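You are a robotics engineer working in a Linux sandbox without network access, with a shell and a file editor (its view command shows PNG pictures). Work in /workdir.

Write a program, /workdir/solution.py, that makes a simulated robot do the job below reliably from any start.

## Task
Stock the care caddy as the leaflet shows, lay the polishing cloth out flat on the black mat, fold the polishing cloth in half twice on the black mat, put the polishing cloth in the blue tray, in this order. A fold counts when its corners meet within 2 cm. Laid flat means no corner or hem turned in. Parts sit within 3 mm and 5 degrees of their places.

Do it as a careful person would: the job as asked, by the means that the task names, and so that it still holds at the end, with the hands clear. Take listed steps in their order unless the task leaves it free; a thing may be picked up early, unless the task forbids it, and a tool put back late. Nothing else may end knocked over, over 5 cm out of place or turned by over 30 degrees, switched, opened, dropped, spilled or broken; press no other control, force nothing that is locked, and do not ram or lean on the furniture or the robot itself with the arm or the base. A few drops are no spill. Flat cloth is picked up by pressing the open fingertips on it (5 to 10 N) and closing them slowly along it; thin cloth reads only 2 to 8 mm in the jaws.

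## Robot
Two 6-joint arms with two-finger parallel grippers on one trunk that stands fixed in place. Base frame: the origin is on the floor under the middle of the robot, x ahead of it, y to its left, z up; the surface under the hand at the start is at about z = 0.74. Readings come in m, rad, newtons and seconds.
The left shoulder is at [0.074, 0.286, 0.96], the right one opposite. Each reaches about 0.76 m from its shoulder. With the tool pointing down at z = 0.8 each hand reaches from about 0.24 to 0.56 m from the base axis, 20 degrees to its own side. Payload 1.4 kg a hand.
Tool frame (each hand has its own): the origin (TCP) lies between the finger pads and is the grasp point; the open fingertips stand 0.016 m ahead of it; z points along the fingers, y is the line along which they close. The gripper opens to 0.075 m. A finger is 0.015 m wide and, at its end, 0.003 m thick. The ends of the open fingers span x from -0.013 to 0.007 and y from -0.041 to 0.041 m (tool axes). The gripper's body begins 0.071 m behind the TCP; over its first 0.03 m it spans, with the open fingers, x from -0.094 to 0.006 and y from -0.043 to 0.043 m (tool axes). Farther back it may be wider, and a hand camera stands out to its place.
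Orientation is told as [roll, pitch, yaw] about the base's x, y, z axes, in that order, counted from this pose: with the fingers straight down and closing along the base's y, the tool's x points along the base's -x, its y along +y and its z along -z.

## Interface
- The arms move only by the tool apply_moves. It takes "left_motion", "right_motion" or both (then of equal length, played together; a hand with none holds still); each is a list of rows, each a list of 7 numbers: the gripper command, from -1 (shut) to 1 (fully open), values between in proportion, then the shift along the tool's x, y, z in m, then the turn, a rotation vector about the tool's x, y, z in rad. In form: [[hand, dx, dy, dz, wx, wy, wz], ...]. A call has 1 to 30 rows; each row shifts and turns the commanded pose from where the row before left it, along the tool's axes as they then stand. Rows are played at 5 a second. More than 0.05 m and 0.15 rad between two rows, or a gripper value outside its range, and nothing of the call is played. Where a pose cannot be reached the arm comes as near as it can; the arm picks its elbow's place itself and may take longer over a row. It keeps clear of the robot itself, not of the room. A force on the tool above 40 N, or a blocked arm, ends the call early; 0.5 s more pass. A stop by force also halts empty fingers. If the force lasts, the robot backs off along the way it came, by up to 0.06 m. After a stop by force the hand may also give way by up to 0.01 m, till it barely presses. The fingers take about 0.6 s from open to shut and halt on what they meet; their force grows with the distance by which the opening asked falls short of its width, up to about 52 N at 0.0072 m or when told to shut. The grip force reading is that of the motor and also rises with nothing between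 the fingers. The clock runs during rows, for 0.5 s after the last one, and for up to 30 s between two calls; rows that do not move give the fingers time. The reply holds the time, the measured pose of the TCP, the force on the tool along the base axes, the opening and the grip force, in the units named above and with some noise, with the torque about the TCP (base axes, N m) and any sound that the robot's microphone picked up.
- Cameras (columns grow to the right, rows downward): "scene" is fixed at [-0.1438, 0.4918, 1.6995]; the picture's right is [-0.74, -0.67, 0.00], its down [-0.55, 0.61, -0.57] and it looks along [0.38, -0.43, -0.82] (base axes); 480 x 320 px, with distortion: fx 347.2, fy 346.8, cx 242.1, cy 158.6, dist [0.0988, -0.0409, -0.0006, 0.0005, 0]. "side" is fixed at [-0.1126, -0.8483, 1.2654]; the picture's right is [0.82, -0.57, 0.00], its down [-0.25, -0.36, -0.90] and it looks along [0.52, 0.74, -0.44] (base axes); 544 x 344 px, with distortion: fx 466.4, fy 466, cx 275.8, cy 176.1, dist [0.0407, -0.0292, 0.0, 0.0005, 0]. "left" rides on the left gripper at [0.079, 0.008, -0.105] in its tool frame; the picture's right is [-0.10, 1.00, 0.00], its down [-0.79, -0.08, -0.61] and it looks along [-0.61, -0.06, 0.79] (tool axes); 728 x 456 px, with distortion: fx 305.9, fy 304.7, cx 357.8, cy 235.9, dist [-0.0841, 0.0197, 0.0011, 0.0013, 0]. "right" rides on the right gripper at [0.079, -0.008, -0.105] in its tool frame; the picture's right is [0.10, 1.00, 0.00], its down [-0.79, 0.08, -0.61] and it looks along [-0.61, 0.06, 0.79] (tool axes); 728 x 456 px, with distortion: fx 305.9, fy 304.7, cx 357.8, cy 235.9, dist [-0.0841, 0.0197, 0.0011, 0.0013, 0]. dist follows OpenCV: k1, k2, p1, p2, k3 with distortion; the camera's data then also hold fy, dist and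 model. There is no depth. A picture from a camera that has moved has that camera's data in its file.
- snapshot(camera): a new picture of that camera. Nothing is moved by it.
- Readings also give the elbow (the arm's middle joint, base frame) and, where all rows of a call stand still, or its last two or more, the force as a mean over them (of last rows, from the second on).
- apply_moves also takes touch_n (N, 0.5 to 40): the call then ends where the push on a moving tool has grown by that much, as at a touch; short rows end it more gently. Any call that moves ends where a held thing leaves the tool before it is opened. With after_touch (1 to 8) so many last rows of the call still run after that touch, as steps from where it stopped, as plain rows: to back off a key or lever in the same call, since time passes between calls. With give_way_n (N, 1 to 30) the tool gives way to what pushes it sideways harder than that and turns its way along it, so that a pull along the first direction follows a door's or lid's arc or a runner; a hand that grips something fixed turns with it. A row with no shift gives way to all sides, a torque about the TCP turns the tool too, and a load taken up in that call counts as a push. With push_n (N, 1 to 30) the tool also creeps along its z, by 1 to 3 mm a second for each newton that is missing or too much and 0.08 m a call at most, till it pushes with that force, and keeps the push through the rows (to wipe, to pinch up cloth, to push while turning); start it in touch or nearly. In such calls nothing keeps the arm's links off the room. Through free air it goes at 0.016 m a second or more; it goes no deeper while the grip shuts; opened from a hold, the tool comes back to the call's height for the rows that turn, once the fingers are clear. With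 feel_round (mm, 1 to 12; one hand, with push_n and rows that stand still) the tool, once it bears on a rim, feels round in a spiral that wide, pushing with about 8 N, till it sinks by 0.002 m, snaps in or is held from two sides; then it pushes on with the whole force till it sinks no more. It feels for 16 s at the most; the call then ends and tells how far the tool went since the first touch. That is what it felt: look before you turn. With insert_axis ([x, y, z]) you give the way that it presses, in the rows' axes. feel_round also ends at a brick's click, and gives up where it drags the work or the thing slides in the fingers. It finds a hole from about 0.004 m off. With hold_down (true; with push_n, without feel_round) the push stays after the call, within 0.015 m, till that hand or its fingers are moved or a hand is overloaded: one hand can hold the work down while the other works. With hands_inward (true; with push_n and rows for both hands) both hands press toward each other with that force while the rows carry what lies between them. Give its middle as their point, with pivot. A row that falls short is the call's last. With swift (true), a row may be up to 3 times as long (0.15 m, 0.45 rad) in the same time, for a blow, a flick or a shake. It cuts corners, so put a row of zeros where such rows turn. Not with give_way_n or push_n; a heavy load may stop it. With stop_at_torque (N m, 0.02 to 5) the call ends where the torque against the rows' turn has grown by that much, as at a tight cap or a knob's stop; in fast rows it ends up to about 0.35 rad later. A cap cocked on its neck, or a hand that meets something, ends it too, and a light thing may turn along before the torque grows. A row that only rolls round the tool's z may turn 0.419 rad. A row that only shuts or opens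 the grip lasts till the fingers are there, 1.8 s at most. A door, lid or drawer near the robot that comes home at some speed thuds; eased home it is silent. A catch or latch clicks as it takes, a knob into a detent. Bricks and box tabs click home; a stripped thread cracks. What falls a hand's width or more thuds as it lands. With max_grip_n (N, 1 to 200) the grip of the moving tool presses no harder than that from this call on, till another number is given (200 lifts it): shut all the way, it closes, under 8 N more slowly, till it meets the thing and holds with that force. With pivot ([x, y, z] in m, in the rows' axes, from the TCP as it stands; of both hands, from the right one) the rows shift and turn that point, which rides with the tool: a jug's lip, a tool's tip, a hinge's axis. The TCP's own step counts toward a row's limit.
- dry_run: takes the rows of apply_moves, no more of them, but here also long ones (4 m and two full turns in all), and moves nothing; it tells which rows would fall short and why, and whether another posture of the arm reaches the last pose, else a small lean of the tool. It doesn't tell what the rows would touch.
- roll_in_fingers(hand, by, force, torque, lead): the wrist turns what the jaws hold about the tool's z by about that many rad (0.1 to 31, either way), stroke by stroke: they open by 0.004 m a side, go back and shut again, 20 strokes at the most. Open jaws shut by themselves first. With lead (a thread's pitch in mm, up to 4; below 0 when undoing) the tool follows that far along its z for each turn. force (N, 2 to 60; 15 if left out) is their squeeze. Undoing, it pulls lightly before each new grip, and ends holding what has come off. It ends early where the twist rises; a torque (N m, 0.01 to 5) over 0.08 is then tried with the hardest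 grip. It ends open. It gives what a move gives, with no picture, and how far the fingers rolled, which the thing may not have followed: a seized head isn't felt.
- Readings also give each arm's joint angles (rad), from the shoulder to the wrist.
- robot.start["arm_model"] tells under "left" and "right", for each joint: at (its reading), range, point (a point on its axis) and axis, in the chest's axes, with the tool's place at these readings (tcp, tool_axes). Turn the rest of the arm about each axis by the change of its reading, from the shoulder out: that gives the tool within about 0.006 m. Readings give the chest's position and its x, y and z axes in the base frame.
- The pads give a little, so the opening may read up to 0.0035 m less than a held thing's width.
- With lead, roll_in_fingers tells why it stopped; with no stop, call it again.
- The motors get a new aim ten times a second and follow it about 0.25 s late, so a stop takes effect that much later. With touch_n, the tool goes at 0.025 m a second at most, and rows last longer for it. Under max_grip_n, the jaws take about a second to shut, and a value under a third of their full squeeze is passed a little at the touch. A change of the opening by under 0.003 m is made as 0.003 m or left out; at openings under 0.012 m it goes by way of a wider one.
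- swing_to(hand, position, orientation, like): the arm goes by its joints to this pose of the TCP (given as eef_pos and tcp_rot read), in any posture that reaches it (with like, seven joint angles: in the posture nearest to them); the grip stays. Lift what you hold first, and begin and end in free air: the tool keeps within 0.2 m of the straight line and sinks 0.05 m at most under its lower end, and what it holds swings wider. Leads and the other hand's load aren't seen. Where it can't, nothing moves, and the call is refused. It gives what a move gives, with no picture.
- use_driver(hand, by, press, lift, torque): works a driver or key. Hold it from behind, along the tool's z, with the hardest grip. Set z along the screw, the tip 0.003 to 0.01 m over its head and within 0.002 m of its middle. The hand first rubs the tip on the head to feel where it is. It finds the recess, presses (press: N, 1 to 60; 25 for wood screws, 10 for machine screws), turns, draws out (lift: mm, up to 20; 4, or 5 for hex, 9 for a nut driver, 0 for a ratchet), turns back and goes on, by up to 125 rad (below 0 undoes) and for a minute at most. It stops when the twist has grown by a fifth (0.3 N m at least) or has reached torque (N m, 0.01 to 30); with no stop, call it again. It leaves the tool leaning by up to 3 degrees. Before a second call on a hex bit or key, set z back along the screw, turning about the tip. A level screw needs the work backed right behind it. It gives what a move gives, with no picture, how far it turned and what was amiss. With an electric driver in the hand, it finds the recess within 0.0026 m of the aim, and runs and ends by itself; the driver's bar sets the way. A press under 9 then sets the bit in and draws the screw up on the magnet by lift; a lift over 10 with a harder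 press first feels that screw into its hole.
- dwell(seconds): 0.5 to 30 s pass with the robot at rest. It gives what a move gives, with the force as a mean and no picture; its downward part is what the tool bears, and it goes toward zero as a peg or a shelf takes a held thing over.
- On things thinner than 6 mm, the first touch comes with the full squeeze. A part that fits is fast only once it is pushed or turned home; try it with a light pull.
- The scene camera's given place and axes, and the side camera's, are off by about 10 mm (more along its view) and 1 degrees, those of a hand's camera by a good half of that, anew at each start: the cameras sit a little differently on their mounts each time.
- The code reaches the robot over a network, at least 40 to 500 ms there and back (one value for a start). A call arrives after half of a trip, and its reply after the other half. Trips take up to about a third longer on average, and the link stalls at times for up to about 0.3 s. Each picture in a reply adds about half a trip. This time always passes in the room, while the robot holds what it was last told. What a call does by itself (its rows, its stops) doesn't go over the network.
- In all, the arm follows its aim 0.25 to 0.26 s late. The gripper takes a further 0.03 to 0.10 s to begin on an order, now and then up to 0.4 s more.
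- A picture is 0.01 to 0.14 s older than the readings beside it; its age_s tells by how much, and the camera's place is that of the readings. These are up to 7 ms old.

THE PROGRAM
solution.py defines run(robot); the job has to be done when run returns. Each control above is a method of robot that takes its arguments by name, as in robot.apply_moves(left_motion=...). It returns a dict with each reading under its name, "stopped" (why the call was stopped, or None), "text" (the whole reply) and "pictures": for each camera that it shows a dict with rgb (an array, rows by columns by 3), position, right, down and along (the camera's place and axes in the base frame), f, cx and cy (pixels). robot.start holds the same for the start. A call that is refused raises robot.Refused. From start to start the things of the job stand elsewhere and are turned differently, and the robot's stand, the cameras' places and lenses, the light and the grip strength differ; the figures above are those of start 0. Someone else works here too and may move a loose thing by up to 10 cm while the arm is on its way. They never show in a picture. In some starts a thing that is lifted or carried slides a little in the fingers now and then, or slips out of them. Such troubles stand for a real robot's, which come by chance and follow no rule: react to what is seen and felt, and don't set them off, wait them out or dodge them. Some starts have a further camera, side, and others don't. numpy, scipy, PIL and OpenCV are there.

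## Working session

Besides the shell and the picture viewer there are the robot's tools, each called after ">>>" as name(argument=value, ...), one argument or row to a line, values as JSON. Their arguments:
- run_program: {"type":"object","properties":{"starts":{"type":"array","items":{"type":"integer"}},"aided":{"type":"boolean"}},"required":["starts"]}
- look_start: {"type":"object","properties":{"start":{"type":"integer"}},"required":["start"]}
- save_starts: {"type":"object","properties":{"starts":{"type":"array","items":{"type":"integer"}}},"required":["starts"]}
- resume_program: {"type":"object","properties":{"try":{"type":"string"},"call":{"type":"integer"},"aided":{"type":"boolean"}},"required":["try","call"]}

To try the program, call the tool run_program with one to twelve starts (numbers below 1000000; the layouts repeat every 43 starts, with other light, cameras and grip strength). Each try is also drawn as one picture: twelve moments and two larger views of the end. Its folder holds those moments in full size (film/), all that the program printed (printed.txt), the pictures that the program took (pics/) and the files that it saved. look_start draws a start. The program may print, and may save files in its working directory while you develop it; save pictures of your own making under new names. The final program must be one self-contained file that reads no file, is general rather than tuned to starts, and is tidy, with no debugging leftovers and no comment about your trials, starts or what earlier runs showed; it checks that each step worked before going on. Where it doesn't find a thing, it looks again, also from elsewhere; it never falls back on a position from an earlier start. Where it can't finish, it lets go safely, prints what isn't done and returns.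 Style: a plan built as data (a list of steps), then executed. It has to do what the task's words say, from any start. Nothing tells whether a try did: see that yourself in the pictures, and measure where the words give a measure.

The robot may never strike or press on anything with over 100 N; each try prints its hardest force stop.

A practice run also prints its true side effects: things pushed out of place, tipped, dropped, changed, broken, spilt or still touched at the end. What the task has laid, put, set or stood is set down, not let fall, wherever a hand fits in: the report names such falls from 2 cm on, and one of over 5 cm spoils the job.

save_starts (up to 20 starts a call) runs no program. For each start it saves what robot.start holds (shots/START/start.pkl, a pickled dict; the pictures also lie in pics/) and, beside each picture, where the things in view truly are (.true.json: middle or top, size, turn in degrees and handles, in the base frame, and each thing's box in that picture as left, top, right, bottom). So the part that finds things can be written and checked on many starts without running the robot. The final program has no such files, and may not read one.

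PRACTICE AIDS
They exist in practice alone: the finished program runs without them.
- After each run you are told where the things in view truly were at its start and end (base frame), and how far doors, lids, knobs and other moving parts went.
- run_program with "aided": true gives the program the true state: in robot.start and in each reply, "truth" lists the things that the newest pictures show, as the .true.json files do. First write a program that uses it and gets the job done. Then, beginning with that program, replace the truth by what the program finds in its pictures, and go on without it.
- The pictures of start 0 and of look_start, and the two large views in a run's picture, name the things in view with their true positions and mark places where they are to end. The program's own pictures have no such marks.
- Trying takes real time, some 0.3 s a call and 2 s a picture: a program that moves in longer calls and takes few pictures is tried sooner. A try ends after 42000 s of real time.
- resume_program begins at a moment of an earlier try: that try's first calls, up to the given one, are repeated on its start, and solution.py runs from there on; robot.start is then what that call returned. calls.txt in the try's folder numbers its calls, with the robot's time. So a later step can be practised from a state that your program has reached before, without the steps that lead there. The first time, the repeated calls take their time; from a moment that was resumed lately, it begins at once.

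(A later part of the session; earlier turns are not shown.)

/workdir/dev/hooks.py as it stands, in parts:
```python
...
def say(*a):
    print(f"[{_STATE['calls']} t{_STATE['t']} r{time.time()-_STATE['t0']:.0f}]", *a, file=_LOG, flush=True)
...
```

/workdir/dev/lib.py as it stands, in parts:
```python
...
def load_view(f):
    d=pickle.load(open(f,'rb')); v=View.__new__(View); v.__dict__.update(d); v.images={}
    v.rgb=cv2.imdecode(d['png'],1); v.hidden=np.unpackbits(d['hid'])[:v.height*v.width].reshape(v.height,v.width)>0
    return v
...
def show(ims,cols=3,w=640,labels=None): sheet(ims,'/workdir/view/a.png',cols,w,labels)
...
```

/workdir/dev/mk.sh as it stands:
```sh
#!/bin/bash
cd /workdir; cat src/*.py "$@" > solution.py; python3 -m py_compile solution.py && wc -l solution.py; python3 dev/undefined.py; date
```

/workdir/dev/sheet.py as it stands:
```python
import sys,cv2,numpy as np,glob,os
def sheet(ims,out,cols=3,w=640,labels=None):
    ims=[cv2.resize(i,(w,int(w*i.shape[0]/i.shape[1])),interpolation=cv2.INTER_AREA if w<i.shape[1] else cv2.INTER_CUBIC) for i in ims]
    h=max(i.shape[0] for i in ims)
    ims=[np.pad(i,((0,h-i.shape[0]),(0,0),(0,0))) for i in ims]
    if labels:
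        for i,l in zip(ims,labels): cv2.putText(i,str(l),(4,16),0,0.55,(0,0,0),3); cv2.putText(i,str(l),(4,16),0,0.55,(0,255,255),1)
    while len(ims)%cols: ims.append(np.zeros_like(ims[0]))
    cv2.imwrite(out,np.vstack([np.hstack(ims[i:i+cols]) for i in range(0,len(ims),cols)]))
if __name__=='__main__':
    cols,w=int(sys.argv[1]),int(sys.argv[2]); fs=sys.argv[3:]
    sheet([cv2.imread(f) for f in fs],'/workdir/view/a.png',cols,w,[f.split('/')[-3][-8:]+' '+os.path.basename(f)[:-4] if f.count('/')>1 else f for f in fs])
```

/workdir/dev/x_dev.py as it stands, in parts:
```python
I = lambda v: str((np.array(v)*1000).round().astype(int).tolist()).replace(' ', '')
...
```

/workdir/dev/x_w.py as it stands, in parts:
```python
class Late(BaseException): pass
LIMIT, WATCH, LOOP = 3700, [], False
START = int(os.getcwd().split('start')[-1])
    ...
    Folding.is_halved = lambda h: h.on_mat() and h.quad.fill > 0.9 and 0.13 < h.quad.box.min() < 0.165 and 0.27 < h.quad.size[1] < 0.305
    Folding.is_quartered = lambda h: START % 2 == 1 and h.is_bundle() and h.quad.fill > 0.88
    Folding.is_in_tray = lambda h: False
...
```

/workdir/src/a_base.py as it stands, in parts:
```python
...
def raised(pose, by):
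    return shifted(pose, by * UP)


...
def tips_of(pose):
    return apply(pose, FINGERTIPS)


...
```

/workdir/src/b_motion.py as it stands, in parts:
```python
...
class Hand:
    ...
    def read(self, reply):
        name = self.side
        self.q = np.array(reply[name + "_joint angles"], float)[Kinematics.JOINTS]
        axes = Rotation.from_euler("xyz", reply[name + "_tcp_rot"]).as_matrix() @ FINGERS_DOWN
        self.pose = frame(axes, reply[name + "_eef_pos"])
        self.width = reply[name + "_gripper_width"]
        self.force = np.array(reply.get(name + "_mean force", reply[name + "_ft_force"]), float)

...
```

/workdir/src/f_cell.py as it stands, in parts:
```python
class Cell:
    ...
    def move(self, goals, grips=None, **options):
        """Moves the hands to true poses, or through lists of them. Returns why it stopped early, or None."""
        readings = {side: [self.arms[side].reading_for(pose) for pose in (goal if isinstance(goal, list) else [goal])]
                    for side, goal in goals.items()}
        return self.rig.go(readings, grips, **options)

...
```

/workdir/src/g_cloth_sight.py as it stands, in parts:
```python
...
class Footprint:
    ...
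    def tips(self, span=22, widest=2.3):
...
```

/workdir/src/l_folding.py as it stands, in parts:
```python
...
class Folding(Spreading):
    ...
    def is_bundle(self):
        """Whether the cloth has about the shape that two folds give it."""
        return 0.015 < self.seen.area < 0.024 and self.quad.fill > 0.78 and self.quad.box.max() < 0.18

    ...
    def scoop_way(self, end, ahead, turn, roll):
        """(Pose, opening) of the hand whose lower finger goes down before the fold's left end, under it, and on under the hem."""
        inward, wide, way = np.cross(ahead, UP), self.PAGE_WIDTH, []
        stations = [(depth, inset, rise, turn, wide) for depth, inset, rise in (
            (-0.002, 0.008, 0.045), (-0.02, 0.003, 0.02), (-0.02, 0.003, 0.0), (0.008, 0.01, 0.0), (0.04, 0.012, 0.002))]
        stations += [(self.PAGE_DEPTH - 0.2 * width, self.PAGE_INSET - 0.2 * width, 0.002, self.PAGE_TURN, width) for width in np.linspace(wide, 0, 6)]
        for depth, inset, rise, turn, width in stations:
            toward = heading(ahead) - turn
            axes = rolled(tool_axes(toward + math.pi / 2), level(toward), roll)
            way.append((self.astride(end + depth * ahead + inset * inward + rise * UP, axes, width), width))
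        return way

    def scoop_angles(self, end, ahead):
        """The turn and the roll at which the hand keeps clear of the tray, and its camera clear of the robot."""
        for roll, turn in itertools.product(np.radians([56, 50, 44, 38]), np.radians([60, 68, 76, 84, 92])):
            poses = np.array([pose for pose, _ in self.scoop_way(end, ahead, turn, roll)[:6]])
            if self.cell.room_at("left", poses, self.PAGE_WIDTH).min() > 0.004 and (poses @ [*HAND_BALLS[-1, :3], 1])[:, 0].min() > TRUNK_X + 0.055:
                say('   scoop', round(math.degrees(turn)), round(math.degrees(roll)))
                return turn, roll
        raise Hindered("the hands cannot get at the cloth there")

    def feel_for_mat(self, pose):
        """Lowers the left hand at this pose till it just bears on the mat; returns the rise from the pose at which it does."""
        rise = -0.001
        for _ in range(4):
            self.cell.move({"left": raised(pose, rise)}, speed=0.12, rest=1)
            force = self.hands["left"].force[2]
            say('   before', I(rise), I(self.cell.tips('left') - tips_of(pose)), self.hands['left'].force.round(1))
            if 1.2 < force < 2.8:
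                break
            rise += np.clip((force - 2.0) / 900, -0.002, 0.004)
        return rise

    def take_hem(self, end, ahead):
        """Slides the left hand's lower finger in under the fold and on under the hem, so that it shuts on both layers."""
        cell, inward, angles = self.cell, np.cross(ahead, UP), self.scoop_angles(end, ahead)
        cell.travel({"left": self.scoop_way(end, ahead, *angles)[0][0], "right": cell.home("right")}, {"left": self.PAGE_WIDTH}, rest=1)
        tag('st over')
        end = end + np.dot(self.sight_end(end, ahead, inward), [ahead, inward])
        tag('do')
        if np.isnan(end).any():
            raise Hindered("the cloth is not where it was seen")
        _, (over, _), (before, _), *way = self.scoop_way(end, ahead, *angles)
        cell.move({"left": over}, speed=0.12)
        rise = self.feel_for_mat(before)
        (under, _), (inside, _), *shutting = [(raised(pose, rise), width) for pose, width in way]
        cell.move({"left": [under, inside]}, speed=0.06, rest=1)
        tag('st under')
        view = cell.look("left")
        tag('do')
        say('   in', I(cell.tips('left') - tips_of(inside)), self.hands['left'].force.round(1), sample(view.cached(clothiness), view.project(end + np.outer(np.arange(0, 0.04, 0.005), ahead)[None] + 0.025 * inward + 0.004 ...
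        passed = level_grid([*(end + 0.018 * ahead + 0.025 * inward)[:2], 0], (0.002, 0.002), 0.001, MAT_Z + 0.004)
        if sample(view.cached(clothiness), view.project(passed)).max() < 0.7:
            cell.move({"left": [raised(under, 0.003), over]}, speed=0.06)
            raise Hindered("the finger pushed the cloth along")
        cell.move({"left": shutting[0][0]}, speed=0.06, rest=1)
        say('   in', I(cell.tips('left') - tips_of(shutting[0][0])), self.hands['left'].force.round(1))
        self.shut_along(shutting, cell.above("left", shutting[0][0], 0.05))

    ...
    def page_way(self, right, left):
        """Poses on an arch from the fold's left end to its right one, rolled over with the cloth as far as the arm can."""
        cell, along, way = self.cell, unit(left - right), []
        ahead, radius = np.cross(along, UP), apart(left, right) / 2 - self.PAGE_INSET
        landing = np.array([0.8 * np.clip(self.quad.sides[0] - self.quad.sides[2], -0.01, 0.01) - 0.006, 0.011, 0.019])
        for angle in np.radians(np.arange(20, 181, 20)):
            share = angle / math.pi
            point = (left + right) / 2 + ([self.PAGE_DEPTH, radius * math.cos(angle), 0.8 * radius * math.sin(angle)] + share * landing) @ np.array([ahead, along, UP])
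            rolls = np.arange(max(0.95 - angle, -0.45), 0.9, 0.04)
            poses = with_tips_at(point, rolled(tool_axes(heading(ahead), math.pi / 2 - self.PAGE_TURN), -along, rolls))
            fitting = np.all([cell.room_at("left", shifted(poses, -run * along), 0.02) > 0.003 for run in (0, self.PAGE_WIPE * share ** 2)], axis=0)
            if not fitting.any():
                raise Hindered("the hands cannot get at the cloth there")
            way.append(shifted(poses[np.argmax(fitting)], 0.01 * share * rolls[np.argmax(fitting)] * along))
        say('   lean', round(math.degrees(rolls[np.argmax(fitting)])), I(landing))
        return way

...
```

>>> resume_program(
  try="168_start248",
  call=111,
  aided=true,
)

```text
start 248: the program ran to its end; ended at 205 s after 32 calls; force stops 0; side effects: none; picture: runs/179_start248/film.png
truly, at the start (base frame, m): floor oil bottle middle [0.376, -0.426, 0.79], turned -166.0 degrees; beeswax jar middle [0.276, -0.441, 0.76], turned 175.0 degrees; felt buffer middle [0.195, -0.436, 0.764], turned -21.0 degrees; light stain pot middle [0.315, -0.267, 0.763], turned 128.0 degrees; dark stain pot middle [0.219, -0.336, 0.763], turned 97.0 degrees; polishing cloth middle [0.537, 0.375, 0.76], its own corners [[0.484, 0.345, 0.741], [0.537, 0.248, 0.741], [0.473, 0.335, 0.766], [0.591, 0.465, 0.741]], 22% lying open; black mat top [0.353, 0.03, 0.744], turned -90.0 degrees; tray top [0.315, 0.39, 0.744], turned -88.0 degrees; care caddy middle [0.423, -0.295, 0.753], turned -90.0 degrees; leaflet middle [0.662, -0.139, 0.873], turned -91.0 degrees; blue tray middle [0.315, 0.39, 0.75], turned -88.0 degrees
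truly, at the end (base frame, m): floor oil bottle middle [0.376, -0.426, 0.79], turned -166.0 degrees; beeswax jar middle [0.276, -0.441, 0.76], turned 175.0 degrees; felt buffer middle [0.195, -0.436, 0.764], turned -21.0 degrees; light stain pot middle [0.315, -0.267, 0.763], turned 128.0 degrees; dark stain pot middle [0.219, -0.336, 0.763], turned 97.0 degrees; polishing cloth middle [0.426, 0.013, 0.747], its own corners [[0.498, 0.153, 0.745], [0.484, -0.128, 0.749], [0.487, -0.134, 0.752], [0.502, 0.148, 0.751]], 51% lying open; black mat top [0.353, 0.03, 0.744], turned -90.0 degrees; tray top [0.315, 0.39, 0.744], turned -88.0 degrees; blue tray middle [0.315, 0.39, 0.75], turned -88.0 degrees; care caddy middle [0.423, -0.295, 0.753], turned -90.0 degrees; yellow plug middle [0.33, -0.58, 0.747], turned -90.0 degrees; yellow lead middle [0.231, -0.61, 0.743]; yellow plug middle [0.33, -0.64, 0.747], turned -90.0 degrees; gypsum cube middle [0.423, -0.648, 0.775], turned -90.0 degrees; red plug middle [0.33, -0.724, 0.747], turned -90.0 degrees; cement cube middle [0.423, -0.726, 0.775], turned -90.0 degrees
```

```bash
cd /workdir; cat /tmp/tq.txt | cut -c1-30,75-200; cat runs/179_start248/log.txt | cut -c1-300
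```

```text
164_start254  [ 0.34 -0.12] F14]   scoop 84 56    lean 18     scoop 76 56    lean 22     scoop 60 56    lean 27  
151_start17   [ 0.37 -0.07] F14]   scoop 84 56    lean 6     scoop 76 56    lean 9     scoop 60 56    lean 13  
151_start7    [0.35 0.04] F1 [   scoop 84 56    lean -10     scoop 76 56    lean -7     scoop 60 56    lean -3  
151_start22   [0.36 0.08] F1 [   scoop 92 56    lean -21     scoop 84 56    lean -19     scoop 60 56    lean -14  
151_start2    [0.35 0.13] F1 [   scoop 84 56    lean -26     scoop 76 56    lean -26     scoop 60 56    lean -26  
151_start20   [ 0.4  -0.07] F14]   scoop 84 56    lean 4     scoop 76 56    lean 9     scoop 60 56    lean 13  
151_start18   [ 0.41 -0.02] F14]   scoop 76 44    lean -7     scoop 84 50    lean -3     scoop 60 50    lean 2  
151_start11   [0.41 0.08] F1 [   scoop 84 56    lean -21     scoop 76 56    lean -19     scoop 60 56    lean -14  
164_start240  [ 0.46 -0.07] F14]   scoop 84 56    lean 6     scoop 76 56    lean 11     scoop 60 56    lean 13  
151_start1    [ 0.46 -0.02] F14]   scoop 84 56    lean -5     scoop 76 56    lean -3     scoop 60 56    lean 2  
151_start15   [0.45 0.02] F1 [   scoop 84 56    lean -7     scoop 76 56    lean -3     scoop 60 56    lean 2  
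151_start13   [ 0.5  -0.02] F14]   scoop 92 50    lean -7     scoop 68 50    lean -3     scoop 60 50    lean 2  
168_start248  [0.36 0.02] F1 [   scoop 84 56    lean -7     scoop 76 56    lean -3     scoop 60 56    lean 2  
[114 t164.4 r11] STATE Sr open 0.99 area 0.0793 sides [280,283,279,282] fill 0.966 dent 7 yaw -1 off [-3,-1] miss [3,1,0,4] blunt [3,1,2,4] true [0,8,-2,-12] z [1,6,3,10]
[127 t177.8 r124] HEM l W 38 F 2.4 w 2.1 in [11,19] tails [-141,110] slid [2,-1] tilt 4
[127 t177.8 r124] HEM r W 38 F 7.0 w 2.2 in [18,17] tails [-130,122] slid [0,0] tilt -4
[136 t193.1 r293] STATE Fr open 0.51 area 0.0430 sides [147,290,146,290] fill 0.979 dent 2 yaw -1 box [150,294] mat 1 MEET {21:7,30:10} z [1,6,9,9] xy [[51,159],[62,-125],[65,-131],[55,154]]
[136 t193.1 r294]    VERDICT Fr ruffle [8,6] miss [2,1,5,6] 1
[136 t193.1 r295]    lean -3 [-6,11,19]
[136 t193.1 r295]    scoop 68 56
[138 t198.5 r312]    end 24 36 ['6', '1']
[140 t200.6 r319]    before -1 [2,-2,0] [-0.7  0.4  1.4]
[142 t202.6 r340]    in [2,-1,2] [-0.1 -0.3  0.7] [[-0.3 -0.2 -0.2 -0.2 -0.3 -0.   1.   1.1]]
[143 t204.6 r358] ERROR File "solution.py", line 2985, in first_step | File "solution.py", line 2728, in fold_again | File "solution.py", line 2690, in take_hem
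[143 t204.6 r358] END
```

```bash
cd /workdir; cat > dev/t_j.py <<'E'
from lib import *
ims=[];labs=[]
for f in sys.argv[1:]:
    v=load_view(f); im=v.rgb[...,::-1][::-1,::-1]; ims.append(cv2.resize(im[130:400,170:520],None,fx=2,fy=2,interpolation=cv2.INTER_CUBIC)); labs.append(f[5:])
show(ims,3,630,labs)
E
ls runs/179_start248/views runs/177_start248/views; ./py dev/t_j.py runs/179_start248/views/138_left.pkl runs/179_start248/views/142_left.pkl runs/177_start248/views/139_left.pkl runs/178_start10/views/165_left.pkl runs/178_start15/views/165_left.pkl runs/178_start17/views/157_left.pkl runs/178_start2/views/218_left.pkl runs/178_start11/views/288_left.pkl runs/178_start23/views/144_left.pkl; grep -E "^(13[7-9]|14.) " runs/179_start248/calls.log | cut -c1-110
```

```text
runs/177_start248/views:
113_left.pkl
114_right.pkl
117_left.pkl
118_right.pkl
126_left.pkl
128_left.pkl
136_left.pkl
137_right.pkl
139_left.pkl
144_left.pkl
146_left.pkl
148_left.pkl
153_left.pkl
154_right.pkl

runs/179_start248/views:
113_left.pkl
114_right.pkl
117_left.pkl
118_right.pkl
125_left.pkl
127_left.pkl
135_left.pkl
136_right.pkl
138_left.pkl
142_left.pkl
137 198.5 go l tips [355,129,60] aim [-55,92,269] F [0.6,-0.6,0.4] w 32.5 tilt -820 | r tips [267,-396,233] ai
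139 199.6 go l tips [344,132,35] aim [9,0,22] F [0.4,-0.1,0.7] w 32.5 tilt -821 | r tips [267,-396,233] aim [1
140 200.6 go l tips [347,134,15] aim [-7,3,17] F [-0.7,0.4,1.4] w 32.5 tilt -824 | r tips [267,-396,233] aim [
141 202.6 go l tips [406,125,19] aim [-59,10,-3] F [-0.1,-0.3,0.7] w 32.5 tilt -829 | r tips [267,-396,233] ai
143 204.6 go l tips [341,132,37] aim [65,-6,-23] F [0.9,-1.0,-1.2] w 32.5 tilt -824 | r tips [267,-396,233] ai
```

View /workdir/view/a.png

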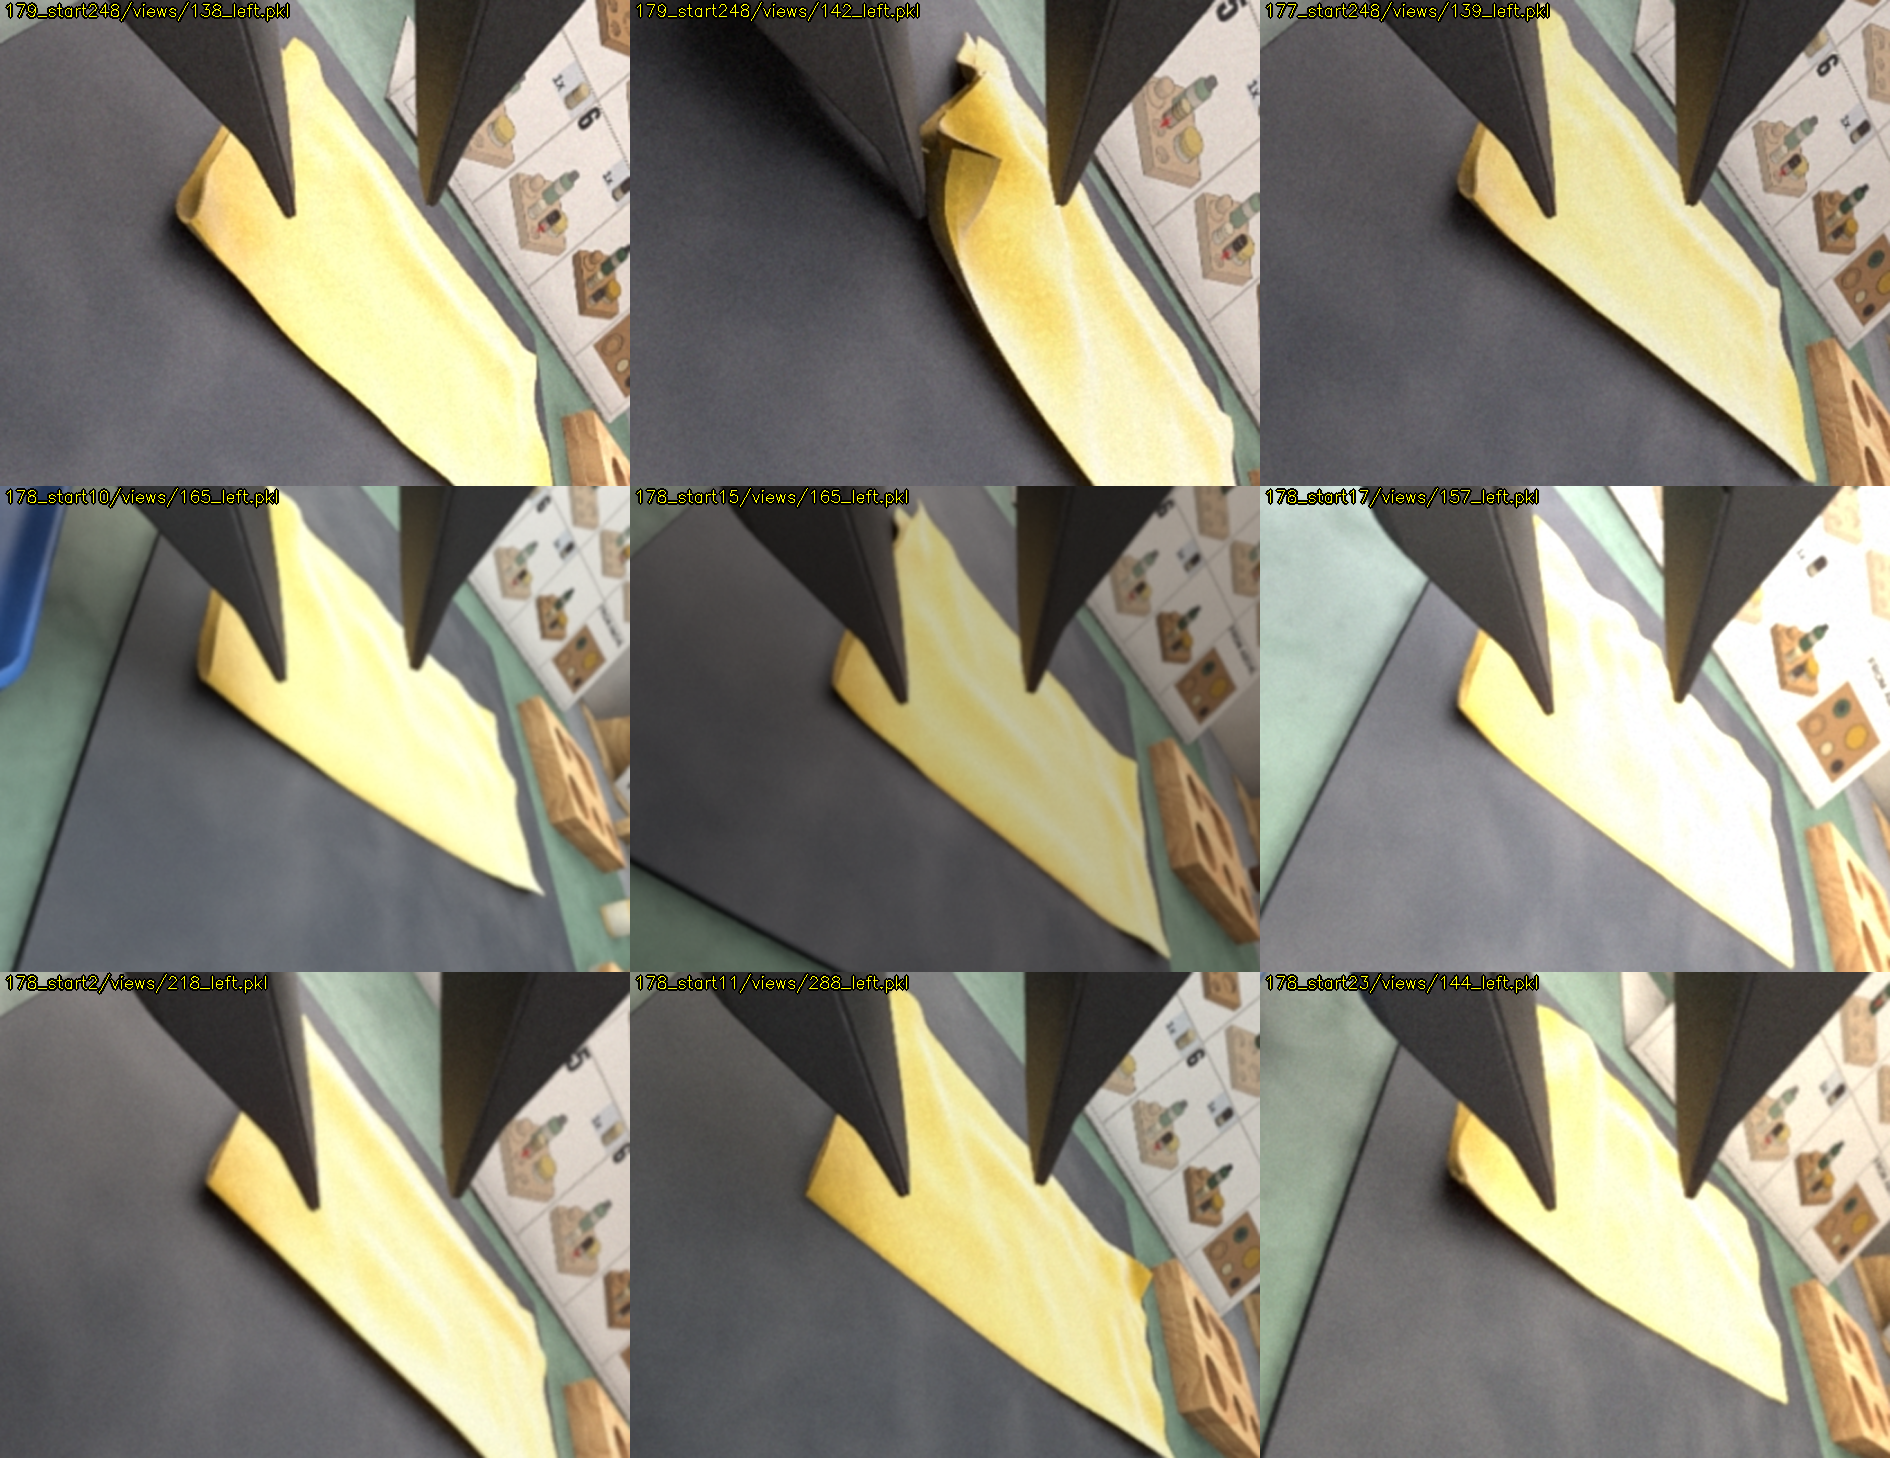

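```bash
cd /workdir; python3 - <<'E'
p='src/l_folding.py'; s=open(p).read()
s=s.replace("(-0.002, 0.008, 0.045), (-0.02, 0.003, 0.02), (-0.02, 0.003, 0.0), (0.008, 0.01, 0.0), (0.04, 0.012, 0.002))]","(-0.002, 0.008, 0.045), (-0.021, 0.001, 0.02), (-0.021, 0.001, 0.0), (0.008, 0.009, -0.001), (0.04, 0.011, -0.001))]")
s=s.replace("self.PAGE_INSET - 0.2 * width, 0.002, self.PAGE_TURN","self.PAGE_INSET - 0.2 * width, 0.0015, self.PAGE_TURN")
s=s.replace("        rise = -0.001\n","        rise = -0.002\n").replace("if 1.2 < force < 2.8:","if 2.2 < force < 3.8:").replace("np.clip((force - 2.0) / 900, -0.002, 0.004)","np.clip((force - 3.0) / 900, -0.0025, 0.004)")
s=s.replace("till it just bears on the mat; returns","till it bears lightly on the mat; returns")
open(p,'w').write(s)
E
echo "180 168_start248 111 look();h.fold_once();look('F');setattr(plan[9],'fall_back',None);plan[9].actions.__setitem__(0,(lambda:h.seen.area>0.035,h.fold_again));upto(10);9" >> dev/resume.txt; dev/mk.sh dev/hooks.py dev/x_dev.py dev/x_w.py; grep -n "TIP\b\|def tips_of\|def with_tips_at" -A2 src/a_base.py | head -30
```

```text
3076 solution.py
undefined: []
unknown self attrs: ['HEEL', '__dict__', 'edge_beyond', 'mem']
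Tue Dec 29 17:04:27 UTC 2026
102:def tips_of(pose):
103-    return apply(pose, FINGERTIPS)
104-
--
106:def with_tips_at(point, axes):
107-    return frame(axes, point - axes @ FINGERTIPS)
108-
```

>>> resume_program(
  try="168_start248",
  call=111,
  aided=true,
)

```text
start 248: the program ran to its end; ended at 226 s after 48 calls; force stops 0; side effects: none; picture: runs/180_start248/film.png
truly, at the start (base frame, m): floor oil bottle middle [0.376, -0.426, 0.79], turned -166.0 degrees; beeswax jar middle [0.276, -0.441, 0.76], turned 175.0 degrees; felt buffer middle [0.195, -0.436, 0.764], turned -21.0 degrees; light stain pot middle [0.315, -0.267, 0.763], turned 128.0 degrees; dark stain pot middle [0.219, -0.336, 0.763], turned 97.0 degrees; polishing cloth middle [0.537, 0.375, 0.76], its own corners [[0.484, 0.345, 0.741], [0.537, 0.248, 0.741], [0.473, 0.335, 0.766], [0.591, 0.465, 0.741]], 22% lying open; black mat top [0.353, 0.03, 0.744], turned -90.0 degrees; tray top [0.315, 0.39, 0.744], turned -88.0 degrees; care caddy middle [0.423, -0.295, 0.753], turned -90.0 degrees; leaflet middle [0.662, -0.139, 0.873], turned -91.0 degrees; blue tray middle [0.315, 0.39, 0.75], turned -88.0 degrees
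truly, at the end (base frame, m): floor oil bottle middle [0.376, -0.426, 0.79], turned -166.0 degrees; beeswax jar middle [0.276, -0.441, 0.76], turned 175.0 degrees; felt buffer middle [0.195, -0.436, 0.764], turned -21.0 degrees; light stain pot middle [0.315, -0.267, 0.763], turned 128.0 degrees; dark stain pot middle [0.219, -0.336, 0.763], turned 97.0 degrees; polishing cloth middle [0.419, -0.059, 0.749], its own corners [[0.48, -0.128, 0.761], [0.49, -0.12, 0.745], [0.489, -0.129, 0.75], [0.481, -0.129, 0.752]], 26% lying open; black mat top [0.353, 0.03, 0.744], turned -90.0 degrees; tray top [0.315, 0.39, 0.744], turned -88.0 degrees; care caddy middle [0.423, -0.295, 0.753], turned -90.0 degrees; blue tray middle [0.315, 0.39, 0.75], turned -88.0 degrees; leaflet middle [0.662, -0.139, 0.873], turned -91.0 degrees
```

```bash
cd /workdir; cat runs/180_start248/log.txt | cut -c1-250
```

```text
[114 t164.6 r13] STATE Sr open 0.99 area 0.0793 sides [280,283,279,282] fill 0.965 dent 7 yaw -1 off [-3,-1] miss [3,1,-1,4] blunt [4,1,1,4] true [0,8,-2,-12] z [1,6,3,10]
[127 t178.2 r132] HEM l W 38 F 5.4 w 1.9 in [13,23] tails [-139,106] slid [1,0] tilt 2
[127 t178.2 r132] HEM r W 38 F 12.0 w 2.2 in [20,14] tails [-129,123] slid [0,0] tilt -2
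[136 t193.4 r284] STATE Fr open 0.5 area 0.0418 sides [145,293,141,289] fill 0.975 dent 2 yaw -1 box [146,294] mat 1 MEET {21:11,30:11} z [1,1,8,6] xy [[44,161],[63,-122],[64,-131],[51,154]]
[136 t193.4 r285]    VERDICT Fr ruffle [8,6] miss [2,3,8,4] 1
[136 t193.4 r285]    lean -3 [-2,11,19]
[136 t193.4 r285]    scoop 60 56
[138 t198.8 r301]    end 25 37 ['5', '2']
[140 t201.0 r307]    before -2 [1,-2,0] [-0.1  0.4  1.4]
[141 t202.0 r309]    before -4 [2,-1,-1] [-0.3  0.2 -0.5]
[142 t203.0 r313]    before -6 [2,-2,-2] [-0.7  1.9  4.3]
[143 t203.9 r316]    before -5 [0,-2,-1] [ 0.8 -0.7 -1. ]
[145 t205.9 r336]    in [-7,-1,8] [-3.8  2.4  5.2] [[1.  1.2 3.  2.7 2.5 2.6 2.6 2.6]]
[146 t207.9 r356]    in [-3,-1,6] [-1.2  2.   2.2]
[148 t210.4 r385]    shut [4,-2,9] [-1.2  0.4  2.5] w 25
[149 t210.4 r387]    PAGE shut top [[2,-4,0],[3,-5,-2]] bottom [[-1,-1,0],[-1,-1,0]] tips [110,-26,6] F [-1.2  0.4  2.5]
[151 t216.1 r458]    end 0 44 ['1']
[153 t217.7 r479]    PAGE placed top [[-16,40,41],[-22,12,28]] bottom [[-1,-2,0],[-3,-1,1]] tips [99,30,24] F [ 0.9 -1.   0.3]
[155 t220.6 r513]    wiped [100,-7,24] [ 1.3 -1.3 -0.1]
[159 t225.8 r538]    PAGE done top [[-8,-1,16],[-14,-10,2]] bottom [[-1,-2,0],[-3,-2,-2]]
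[159 t225.8 r538] STATE G0 open 0.26 area 0.0211 sides [148,137,149,143] fill 0.951 dent 2 yaw -4 box [154,144] mat 1 at [[-5,-2,17],[5,7,1],[4,-3,6],[-4,-3,8]] MAX 20 xy 13
[159 t225.8 r538]    VERDICT G0 ruffle [13,11] miss [5,0,2,4] 1
[159 t225.8 r539] END
```

```bash
cd /workdir; python3 - <<'E'
p='src/l_folding.py'; s=open(p).read()
a=s.index('    def feel_for_mat('); b=s.index('    def take_hem(')
s=s[:a]+'''    def feel_for_mat(self, pose):
        """Lowers the left hand at this pose till it bears on the mat; returns the rise from the pose at which it bears lightly."""
        for rise in (-0.003, -0.0055, -0.008):
            self.cell.move({"left": [raised(pose, 0.02), raised(pose, rise)]}, speed=0.12, rest=1)
            force = self.hands["left"].force[2]
            say('   before', I(rise), I(self.cell.tips('left') - tips_of(pose)), self.hands['left'].force.round(1))
            if force > 2.0:
                break
        return rise + np.clip((force - 3.0) / 900, 0.0, 0.005)

'''+s[b:]
s=s.replace("""        _, (over, _), (before, _), *way = self.scoop_way(end, ahead, *angles)
        cell.move({"left": over}, speed=0.12)
""","""        _, (before, _), *way = self.scoop_way(end, ahead, *angles)
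""").replace("[raised(under, 0.003), over]","[raised(under, 0.003), raised(before, 0.02)]").replace("(-0.002, 0.008, 0.045), (-0.021, 0.001, 0.02), (-0.021, 0.001, 0.0)","(-0.002, 0.008, 0.045), (-0.021, 0.001, 0.0)").replace("turn, roll)[:6]])","turn, roll)[:5]])")
s=s.replace("-0.01, 0.01) - 0.006, 0.011, 0.019])","-0.01, 0.01) - 0.004, 0.011, 0.019])")
s=s.replace("self.PAGE_INSET - 0.2 * width, 0.0015, self.PAGE_TURN","self.PAGE_INSET - 0.2 * width, 0.002, self.PAGE_TURN")
open(p,'w').write(s)
p='dev/x_w.py'; s=open(p).read()
s=s.replace("3700, [], False","3500, [], True").replace("START % 2 == 1 and h.is_bundle()","h.is_bundle()")
open(p,'w').write(s)
E
sed -n '/def scoop_way/,/def shut_along/p' src/l_folding.py; echo "181 cloth" >> dev/resume.txt; dev/mk.sh dev/hooks.py dev/x_dev.py dev/x_w.py; sed -n '/^def make_plan/,/^def carry_out/p' src/m_plan.py | head -5; cat src/j_stocking.py | head -150
```

```text
    def scoop_way(self, end, ahead, turn, roll):
        """(Pose, opening) of the hand whose lower finger goes down before the fold's left end, under it, and on under the hem."""
        inward, wide, way = np.cross(ahead, UP), self.PAGE_WIDTH, []
        stations = [(depth, inset, rise, turn, wide) for depth, inset, rise in (
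            (-0.002, 0.008, 0.045), (-0.021, 0.001, 0.0), (0.008, 0.009, -0.001), (0.04, 0.011, -0.001))]
        stations += [(self.PAGE_DEPTH - 0.2 * width, self.PAGE_INSET - 0.2 * width, 0.002, self.PAGE_TURN, width) for width in np.linspace(wide, 0, 6)]
        for depth, inset, rise, turn, width in stations:
            toward = heading(ahead) - turn
            axes = rolled(tool_axes(toward + math.pi / 2), level(toward), roll)
            way.append((self.astride(end + depth * ahead + inset * inward + rise * UP, axes, width), width))
        return way

    def scoop_angles(self, end, ahead):
        """The turn and the roll at which the hand keeps clear of the tray, and its camera clear of the robot."""
        for roll, turn in itertools.product(np.radians([56, 50, 44, 38]), np.radians([60, 68, 76, 84, 92])):
            poses = np.array([pose for pose, _ in self.scoop_way(end, ahead, turn, roll)[:5]])
            if self.cell.room_at("left", poses, self.PAGE_WIDTH).min() > 0.004 and (poses @ [*HAND_BALLS[-1, :3], 1])[:, 0].min() > TRUNK_X + 0.055:
                say('   scoop', round(math.degrees(turn)), round(math.degrees(roll)))
                return turn, roll
        raise Hindered("the hands cannot get at the cloth there")

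    def feel_for_mat(self, pose):
        """Lowers the left hand at this pose till it bears on the mat; returns the rise from the pose at which it bears lightly."""
        for rise in (-0.003, -0.0055, -0.008):
            self.cell.move({"left": [raised(pose, 0.02), raised(pose, rise)]}, speed=0.12, rest=1)
            force = self.hands["left"].force[2]
            say('   before', I(rise), I(self.cell.tips('left') - tips_of(pose)), self.hands['left'].force.round(1))
            if force > 2.0:
                break
        return rise + np.clip((force - 3.0) / 900, 0.0, 0.005)

    def take_hem(self, end, ahead):
        """Slides the left hand's lower finger in under the fold and on under the hem, so that it shuts on both layers."""
        cell, inward, angles = self.cell, np.cross(ahead, UP), self.scoop_angles(end, ahead)
        cell.travel({"left": self.scoop_way(end, ahead, *angles)[0][0], "right": cell.home("right")}, {"left": self.PAGE_WIDTH}, rest=1)
        tag('st over')
        end = end + np.dot(self.sight_end(end, ahead, inward), [ahead, inward])
        tag('do')
        if np.isnan(end).any():
            raise Hindered("the cloth is not where it was seen")
        _, (before, _), *way = self.scoop_way(end, ahead, *angles)
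        rise = self.feel_for_mat(before)
        (under, _), (inside, _), *shutting = [(raised(pose, rise), width) for pose, width in way]
        cell.move({"left": [under, inside]}, speed=0.06, rest=1)
        tag('st under')
        view = cell.look("left")
        tag('do')
        say('   in', I(cell.tips('left') - tips_of(inside)), self.hands['left'].force.round(1), sample(view.cached(clothiness), view.project(end + np.outer(np.arange(0, 0.04, 0.005), ahead)[None] + 0.025 * inward + 0.004 * UP)).round(1))
        passed = level_grid([*(end + 0.018 * ahead + 0.025 * inward)[:2], 0], (0.002, 0.002), 0.001, MAT_Z + 0.004)
        if sample(view.cached(clothiness), view.project(passed)).max() < 0.7:
            cell.move({"left": [raised(under, 0.003), raised(before, 0.02)]}, speed=0.06)
            raise Hindered("the finger pushed the cloth along")
        cell.move({"left": shutting[0][0]}, speed=0.06, rest=1)
        say('   in', I(cell.tips('left') - tips_of(shutting[0][0])), self.hands['left'].force.round(1))
        self.shut_along(shutting, cell.above("left", shutting[0][0], 0.05))

    def shut_along(self, way, back):
3073 solution.py
undefined: []
unknown self attrs: ['HEEL', '__dict__', 'edge_beyond', 'mem']
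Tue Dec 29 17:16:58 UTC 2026
def make_plan(cell):
    stocking, cloth = Stocking(cell), Folding(cell)
    flat = Step("lay the polishing cloth out flat on the black mat", [(always, cloth.spread)],
                cloth.is_flat, 32, cloth.find, cloth.put_down)
    return [


class Carry:
    """A way to move a part: the hand's poses at both ends and between, the part's width there and the opening for it."""

    def __init__(self, cost, grip, end, width, opening):
        self.cost, self.grip, self.end, self.width, self.opening = cost, grip, end, width, opening
        self.stations = None


class Stocking:
    """Finding the parts and standing each in its hole, with the right hand."""

    SIDE = "right"
    STANCES = [(0.17, 0.24, 0.0), (0.13, 0.24, -0.7), (0.13, 0.24, 0.7), (0.03, 0.22, 0.0), (0.24, 0.3, -0.3)]
    DIP = 0.003  # how far a slanted part's near edge lies below the middle of its foot
    # The way of a part's foot into its hole, as (outward, upward, slant) from the middle of the rim.
    ENTRY = (0.006, 0.009, 1)
    DIVE = [(0.004, 0.0, 1), (-0.003, -0.005, 1), (-0.001, -0.009, 0), (0.0, -HOLE_DEPTH - 0.003, 0)]
    TRIES = [(0, 0), (0, 0), (0.002, 0.0015), (0.002, -0.0015), (-0.003, 0)]  # outward and sideways of where the hole is seen

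    def __init__(self, cell):
        self.cell, self.hand, self.things = cell, cell.hands[self.SIDE], cell.room.things
        self.loose, self.poses = list(PARTS), {}
        self.spent = {part: [] for part in PARTS}
        self.way = self.held = None

    def note(self, part, pose):
        self.poses[part] = pose
        self.things[part.name] = part.post(pose)

    def forget(self, part):
        self.poses.pop(part, None)
        self.things.pop(part.name, None)

    def note_caddy(self, caddy):
        self.cell.caddy = caddy
        self.things["caddy"] = Block(*caddy.box())
        for part in set(PARTS) - set(self.loose):
            self.note(part, self.seat_of(part))

    def seat_of(self, part):
        return standing(self.cell.caddy.hole(part.name) - HOLE_DEPTH * UP)

    def stands(self, part):
        pose = self.poses[part]
        return pose[2, 2] > 0.99 and pose[2, 3] < MAT_Z + 0.003 and self.things["caddy"].distance(pose[:3, 3]) > 0.005

    def masked(self, view):
        """Pixels that the parts cover."""
        return np.any([view.hidden] + [view.covered_by(part.post(pose).corners(), 3) for part, pose in self.poses.items()], axis=0)

    def spot(self, view):
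        """Notes where the picture shows loose parts standing on the table, and returns those."""
        found = []
        for part in self.loose:
            for foot in part.candidates(view, self.cell.mat.place + [-0.02, -0.28, 0], (0.28, 0.42), 18):
                pose = standing(at_height(foot, self.cell.ground(foot)))
                if self.things["caddy"].distance(foot + 0.01 * UP) > 0.005 and part.oddness(view, pose[None])[0] < 11:
                    seen, share = part.match(view, pose, (4, 3), [0.01, 0.01, 0.003] + [0.001] * 3)
                    found.append((min(share, 0.75) - part.oddness(view, seen[None])[0] / 14, part, at_height(seen[:3, 3], pose[2, 3])))
        taken = {}
        for score, part, foot in sorted(found, key=lambda f: -f[0]):
            if score > 0.25 and part not in taken and all(apart(foot, at) > 0.028 for at in taken.values()):
                taken[part] = foot
                self.note(part, standing(foot))
        return set(taken)

    def spot_tumbled(self, part, views, centre, half, least):
        """Notes how the pictures show a part lying; true if they do."""
        found = []
        for view in views:
            own = view.hidden
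            view.hidden = np.any([own] + [view.covered_by(thing.corners()) for name, thing in self.things.items()
                                          if name == "leaflet" or name in HOLES and name != part.name], axis=0)
            found.append(part.tumbled(view, centre, half))
            view.hidden = own
        score, pose = max(found, key=lambda f: f[0])
        say('  tumbled', part.name, [round(f[0], 2) for f in found], pose is not None and (apply(pose, part.height / 2 * UP), pose[:3, 2]), TR(part.name))
        if score > least:
            self.note(part, frame(rot(math.acos(pose[2, 2]) * unit(np.cross(UP, pose[:3, 2]))) @ rot(heading(pose[:3, 2]) * UP), pose[:3, 3]))
        return score > least

    def search(self, part):
        """Looks for the loose parts, from one place after another till it has seen them all; true if it saw this one."""
        cell, seen, views = self.cell, set(), []
        for stance in self.STANCES:
            view = cell.look_at(self.SIDE, cell.caddy.place, *stance)
            if not seen:
                score, caddy = locate(view, Caddy, cell.caddy.place, 0.13, 30, self.masked(view))
                if score > 0.3 and apart(caddy.place, cell.caddy.place) > 0.012:
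                    cell.caddy = caddy
                if not self.poses:
                    cell.learn([view], [cell.mat, cell.caddy])
                self.note_caddy(cell.caddy)
            seen |= self.spot(view)
            views.append(view)
            if len(seen) == len(self.loose):
                return True
        for beside in (0.2, -0.2, None):
            seen |= {other for other in self.loose
                     if other not in seen and self.spot_tumbled(other, views, cell.caddy.place - [0.06, 0, 0], 0.36, 0.52)}
            if part in seen or beside is None:
                return part in seen
            views = [cell.look_at(self.SIDE, cell.caddy.place + [0, beside, 0], back, 0.22, 3 * beside) for back in (0.15, 0.0)]
            seen |= self.spot(views[0]) | self.spot(views[1])

    @staticmethod
    def holding(part, pose, yaw, lean):
        """The hand's pose when it holds the part at this pose."""
        return pose @ frame(tool_axes(yaw, lean), part.grip_height * UP)

    def slant(self, part, outward):
        """The turn that leans a part's top toward the robot."""
        return math.asin(self.DIP / part.radius) * np.cross(outward, UP)

    def tightness(self, part, poses, lean, width, skip=()):
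        """Yaws at which the hand can come down on a part that stands at these poses, with a cost for each."""
        foot = poses[0][:3, 3]
        radial = self.cell.radial(self.SIDE, foot)
        yaws = radial + np.radians(np.arange(-105, 106, 15))
        grips = np.array([raised(self.holding(part, pose, yaws, lean), rise) for pose in poses for rise in (0.0, 0.025, 0.06)])
        room = self.cell.room_at(self.SIDE, grips, width, (part.name, *skip)).min(axis=0)
        eyes = (grips[2] @ self.cell.arms[self.SIDE].mount())[:, :3, 3]
        blind = eyes[:, 0] + (foot[0] - part.radius - eyes[:, 0]) * (eyes[:, 2] - TRUNK_Z) / (eyes[:, 2] - foot[2]) < TRUNK_X + 0.008
        return [(120 * max(0.016 - r, 0) + 0.15 * abs(yaw - radial) + 2 * b, yaw) for r, yaw, b in zip(room, yaws, blind) if r > 0.001]

    def ways_to_hole(self, part):
        """All ways to carry a standing part into its hole."""
        pose, seat, opening = self.poses[part], self.seat_of(part), min(OPEN_WIDTH, part.grip_width + 0.024)
        entry = seat @ frame(rot(self.slant(part, level(self.cell.radial(self.SIDE, seat[:3, 3])))), HOLE_DEPTH * UP)
        ways = []
        for lean in np.radians([0, 8, 16, 24, 32]):
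            placings = [(cost, yaw, self.holding(part, seat, yaw, lean))
                        for cost, yaw in self.tightness(part, [seat, entry], lean, part.free_width, ["caddy"])]
            for picking, first in self.tightness(part, [pose], lean, opening):
                grip = self.holding(part, pose, first, lean)
                ways += [Carry(picking + 1.5 * placing + abs(lean - 0.15) + 0.1 * abs(last - first), grip, end, part.grip_width, opening)
                         for placing, last, end in placings]
        return ways

    def tumbled_grips(self, part):
        """The likeliest grips on a tumbled part, across it or end to end, as (cost, pose in its axes, width, opening)."""
        cell, side, pose = self.cell, self.SIDE, self.poses[part]
        yaws, leans, backs = map(np.ravel, np.meshgrid(np.radians(np.arange(0, 360, 30)), np.radians(np.arange(-180, 180, 6)), (0.002, 0.008)))
        hands = frame(tool_axes(yaws, leans), np.zeros(3)) @ standing(-np.outer(backs, UP))
        kinds = [(0.5 * np.abs(leans), standing((part.grip_height - 0.004) * UP), part.grip_width),
                 (2 + 99 * np.abs(np.sin(yaws)), frame(rot([math.pi / 2, 0, 0]), part.height / 2 * UP), part.height)]
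        kinds += [(2 + 0.5 * np.abs(leans), standing((low + high) / 2 * UP), 2 * radius)
                  for low, high, radius in part.walls if 2 * radius < part.grip_width - 0.01]
```

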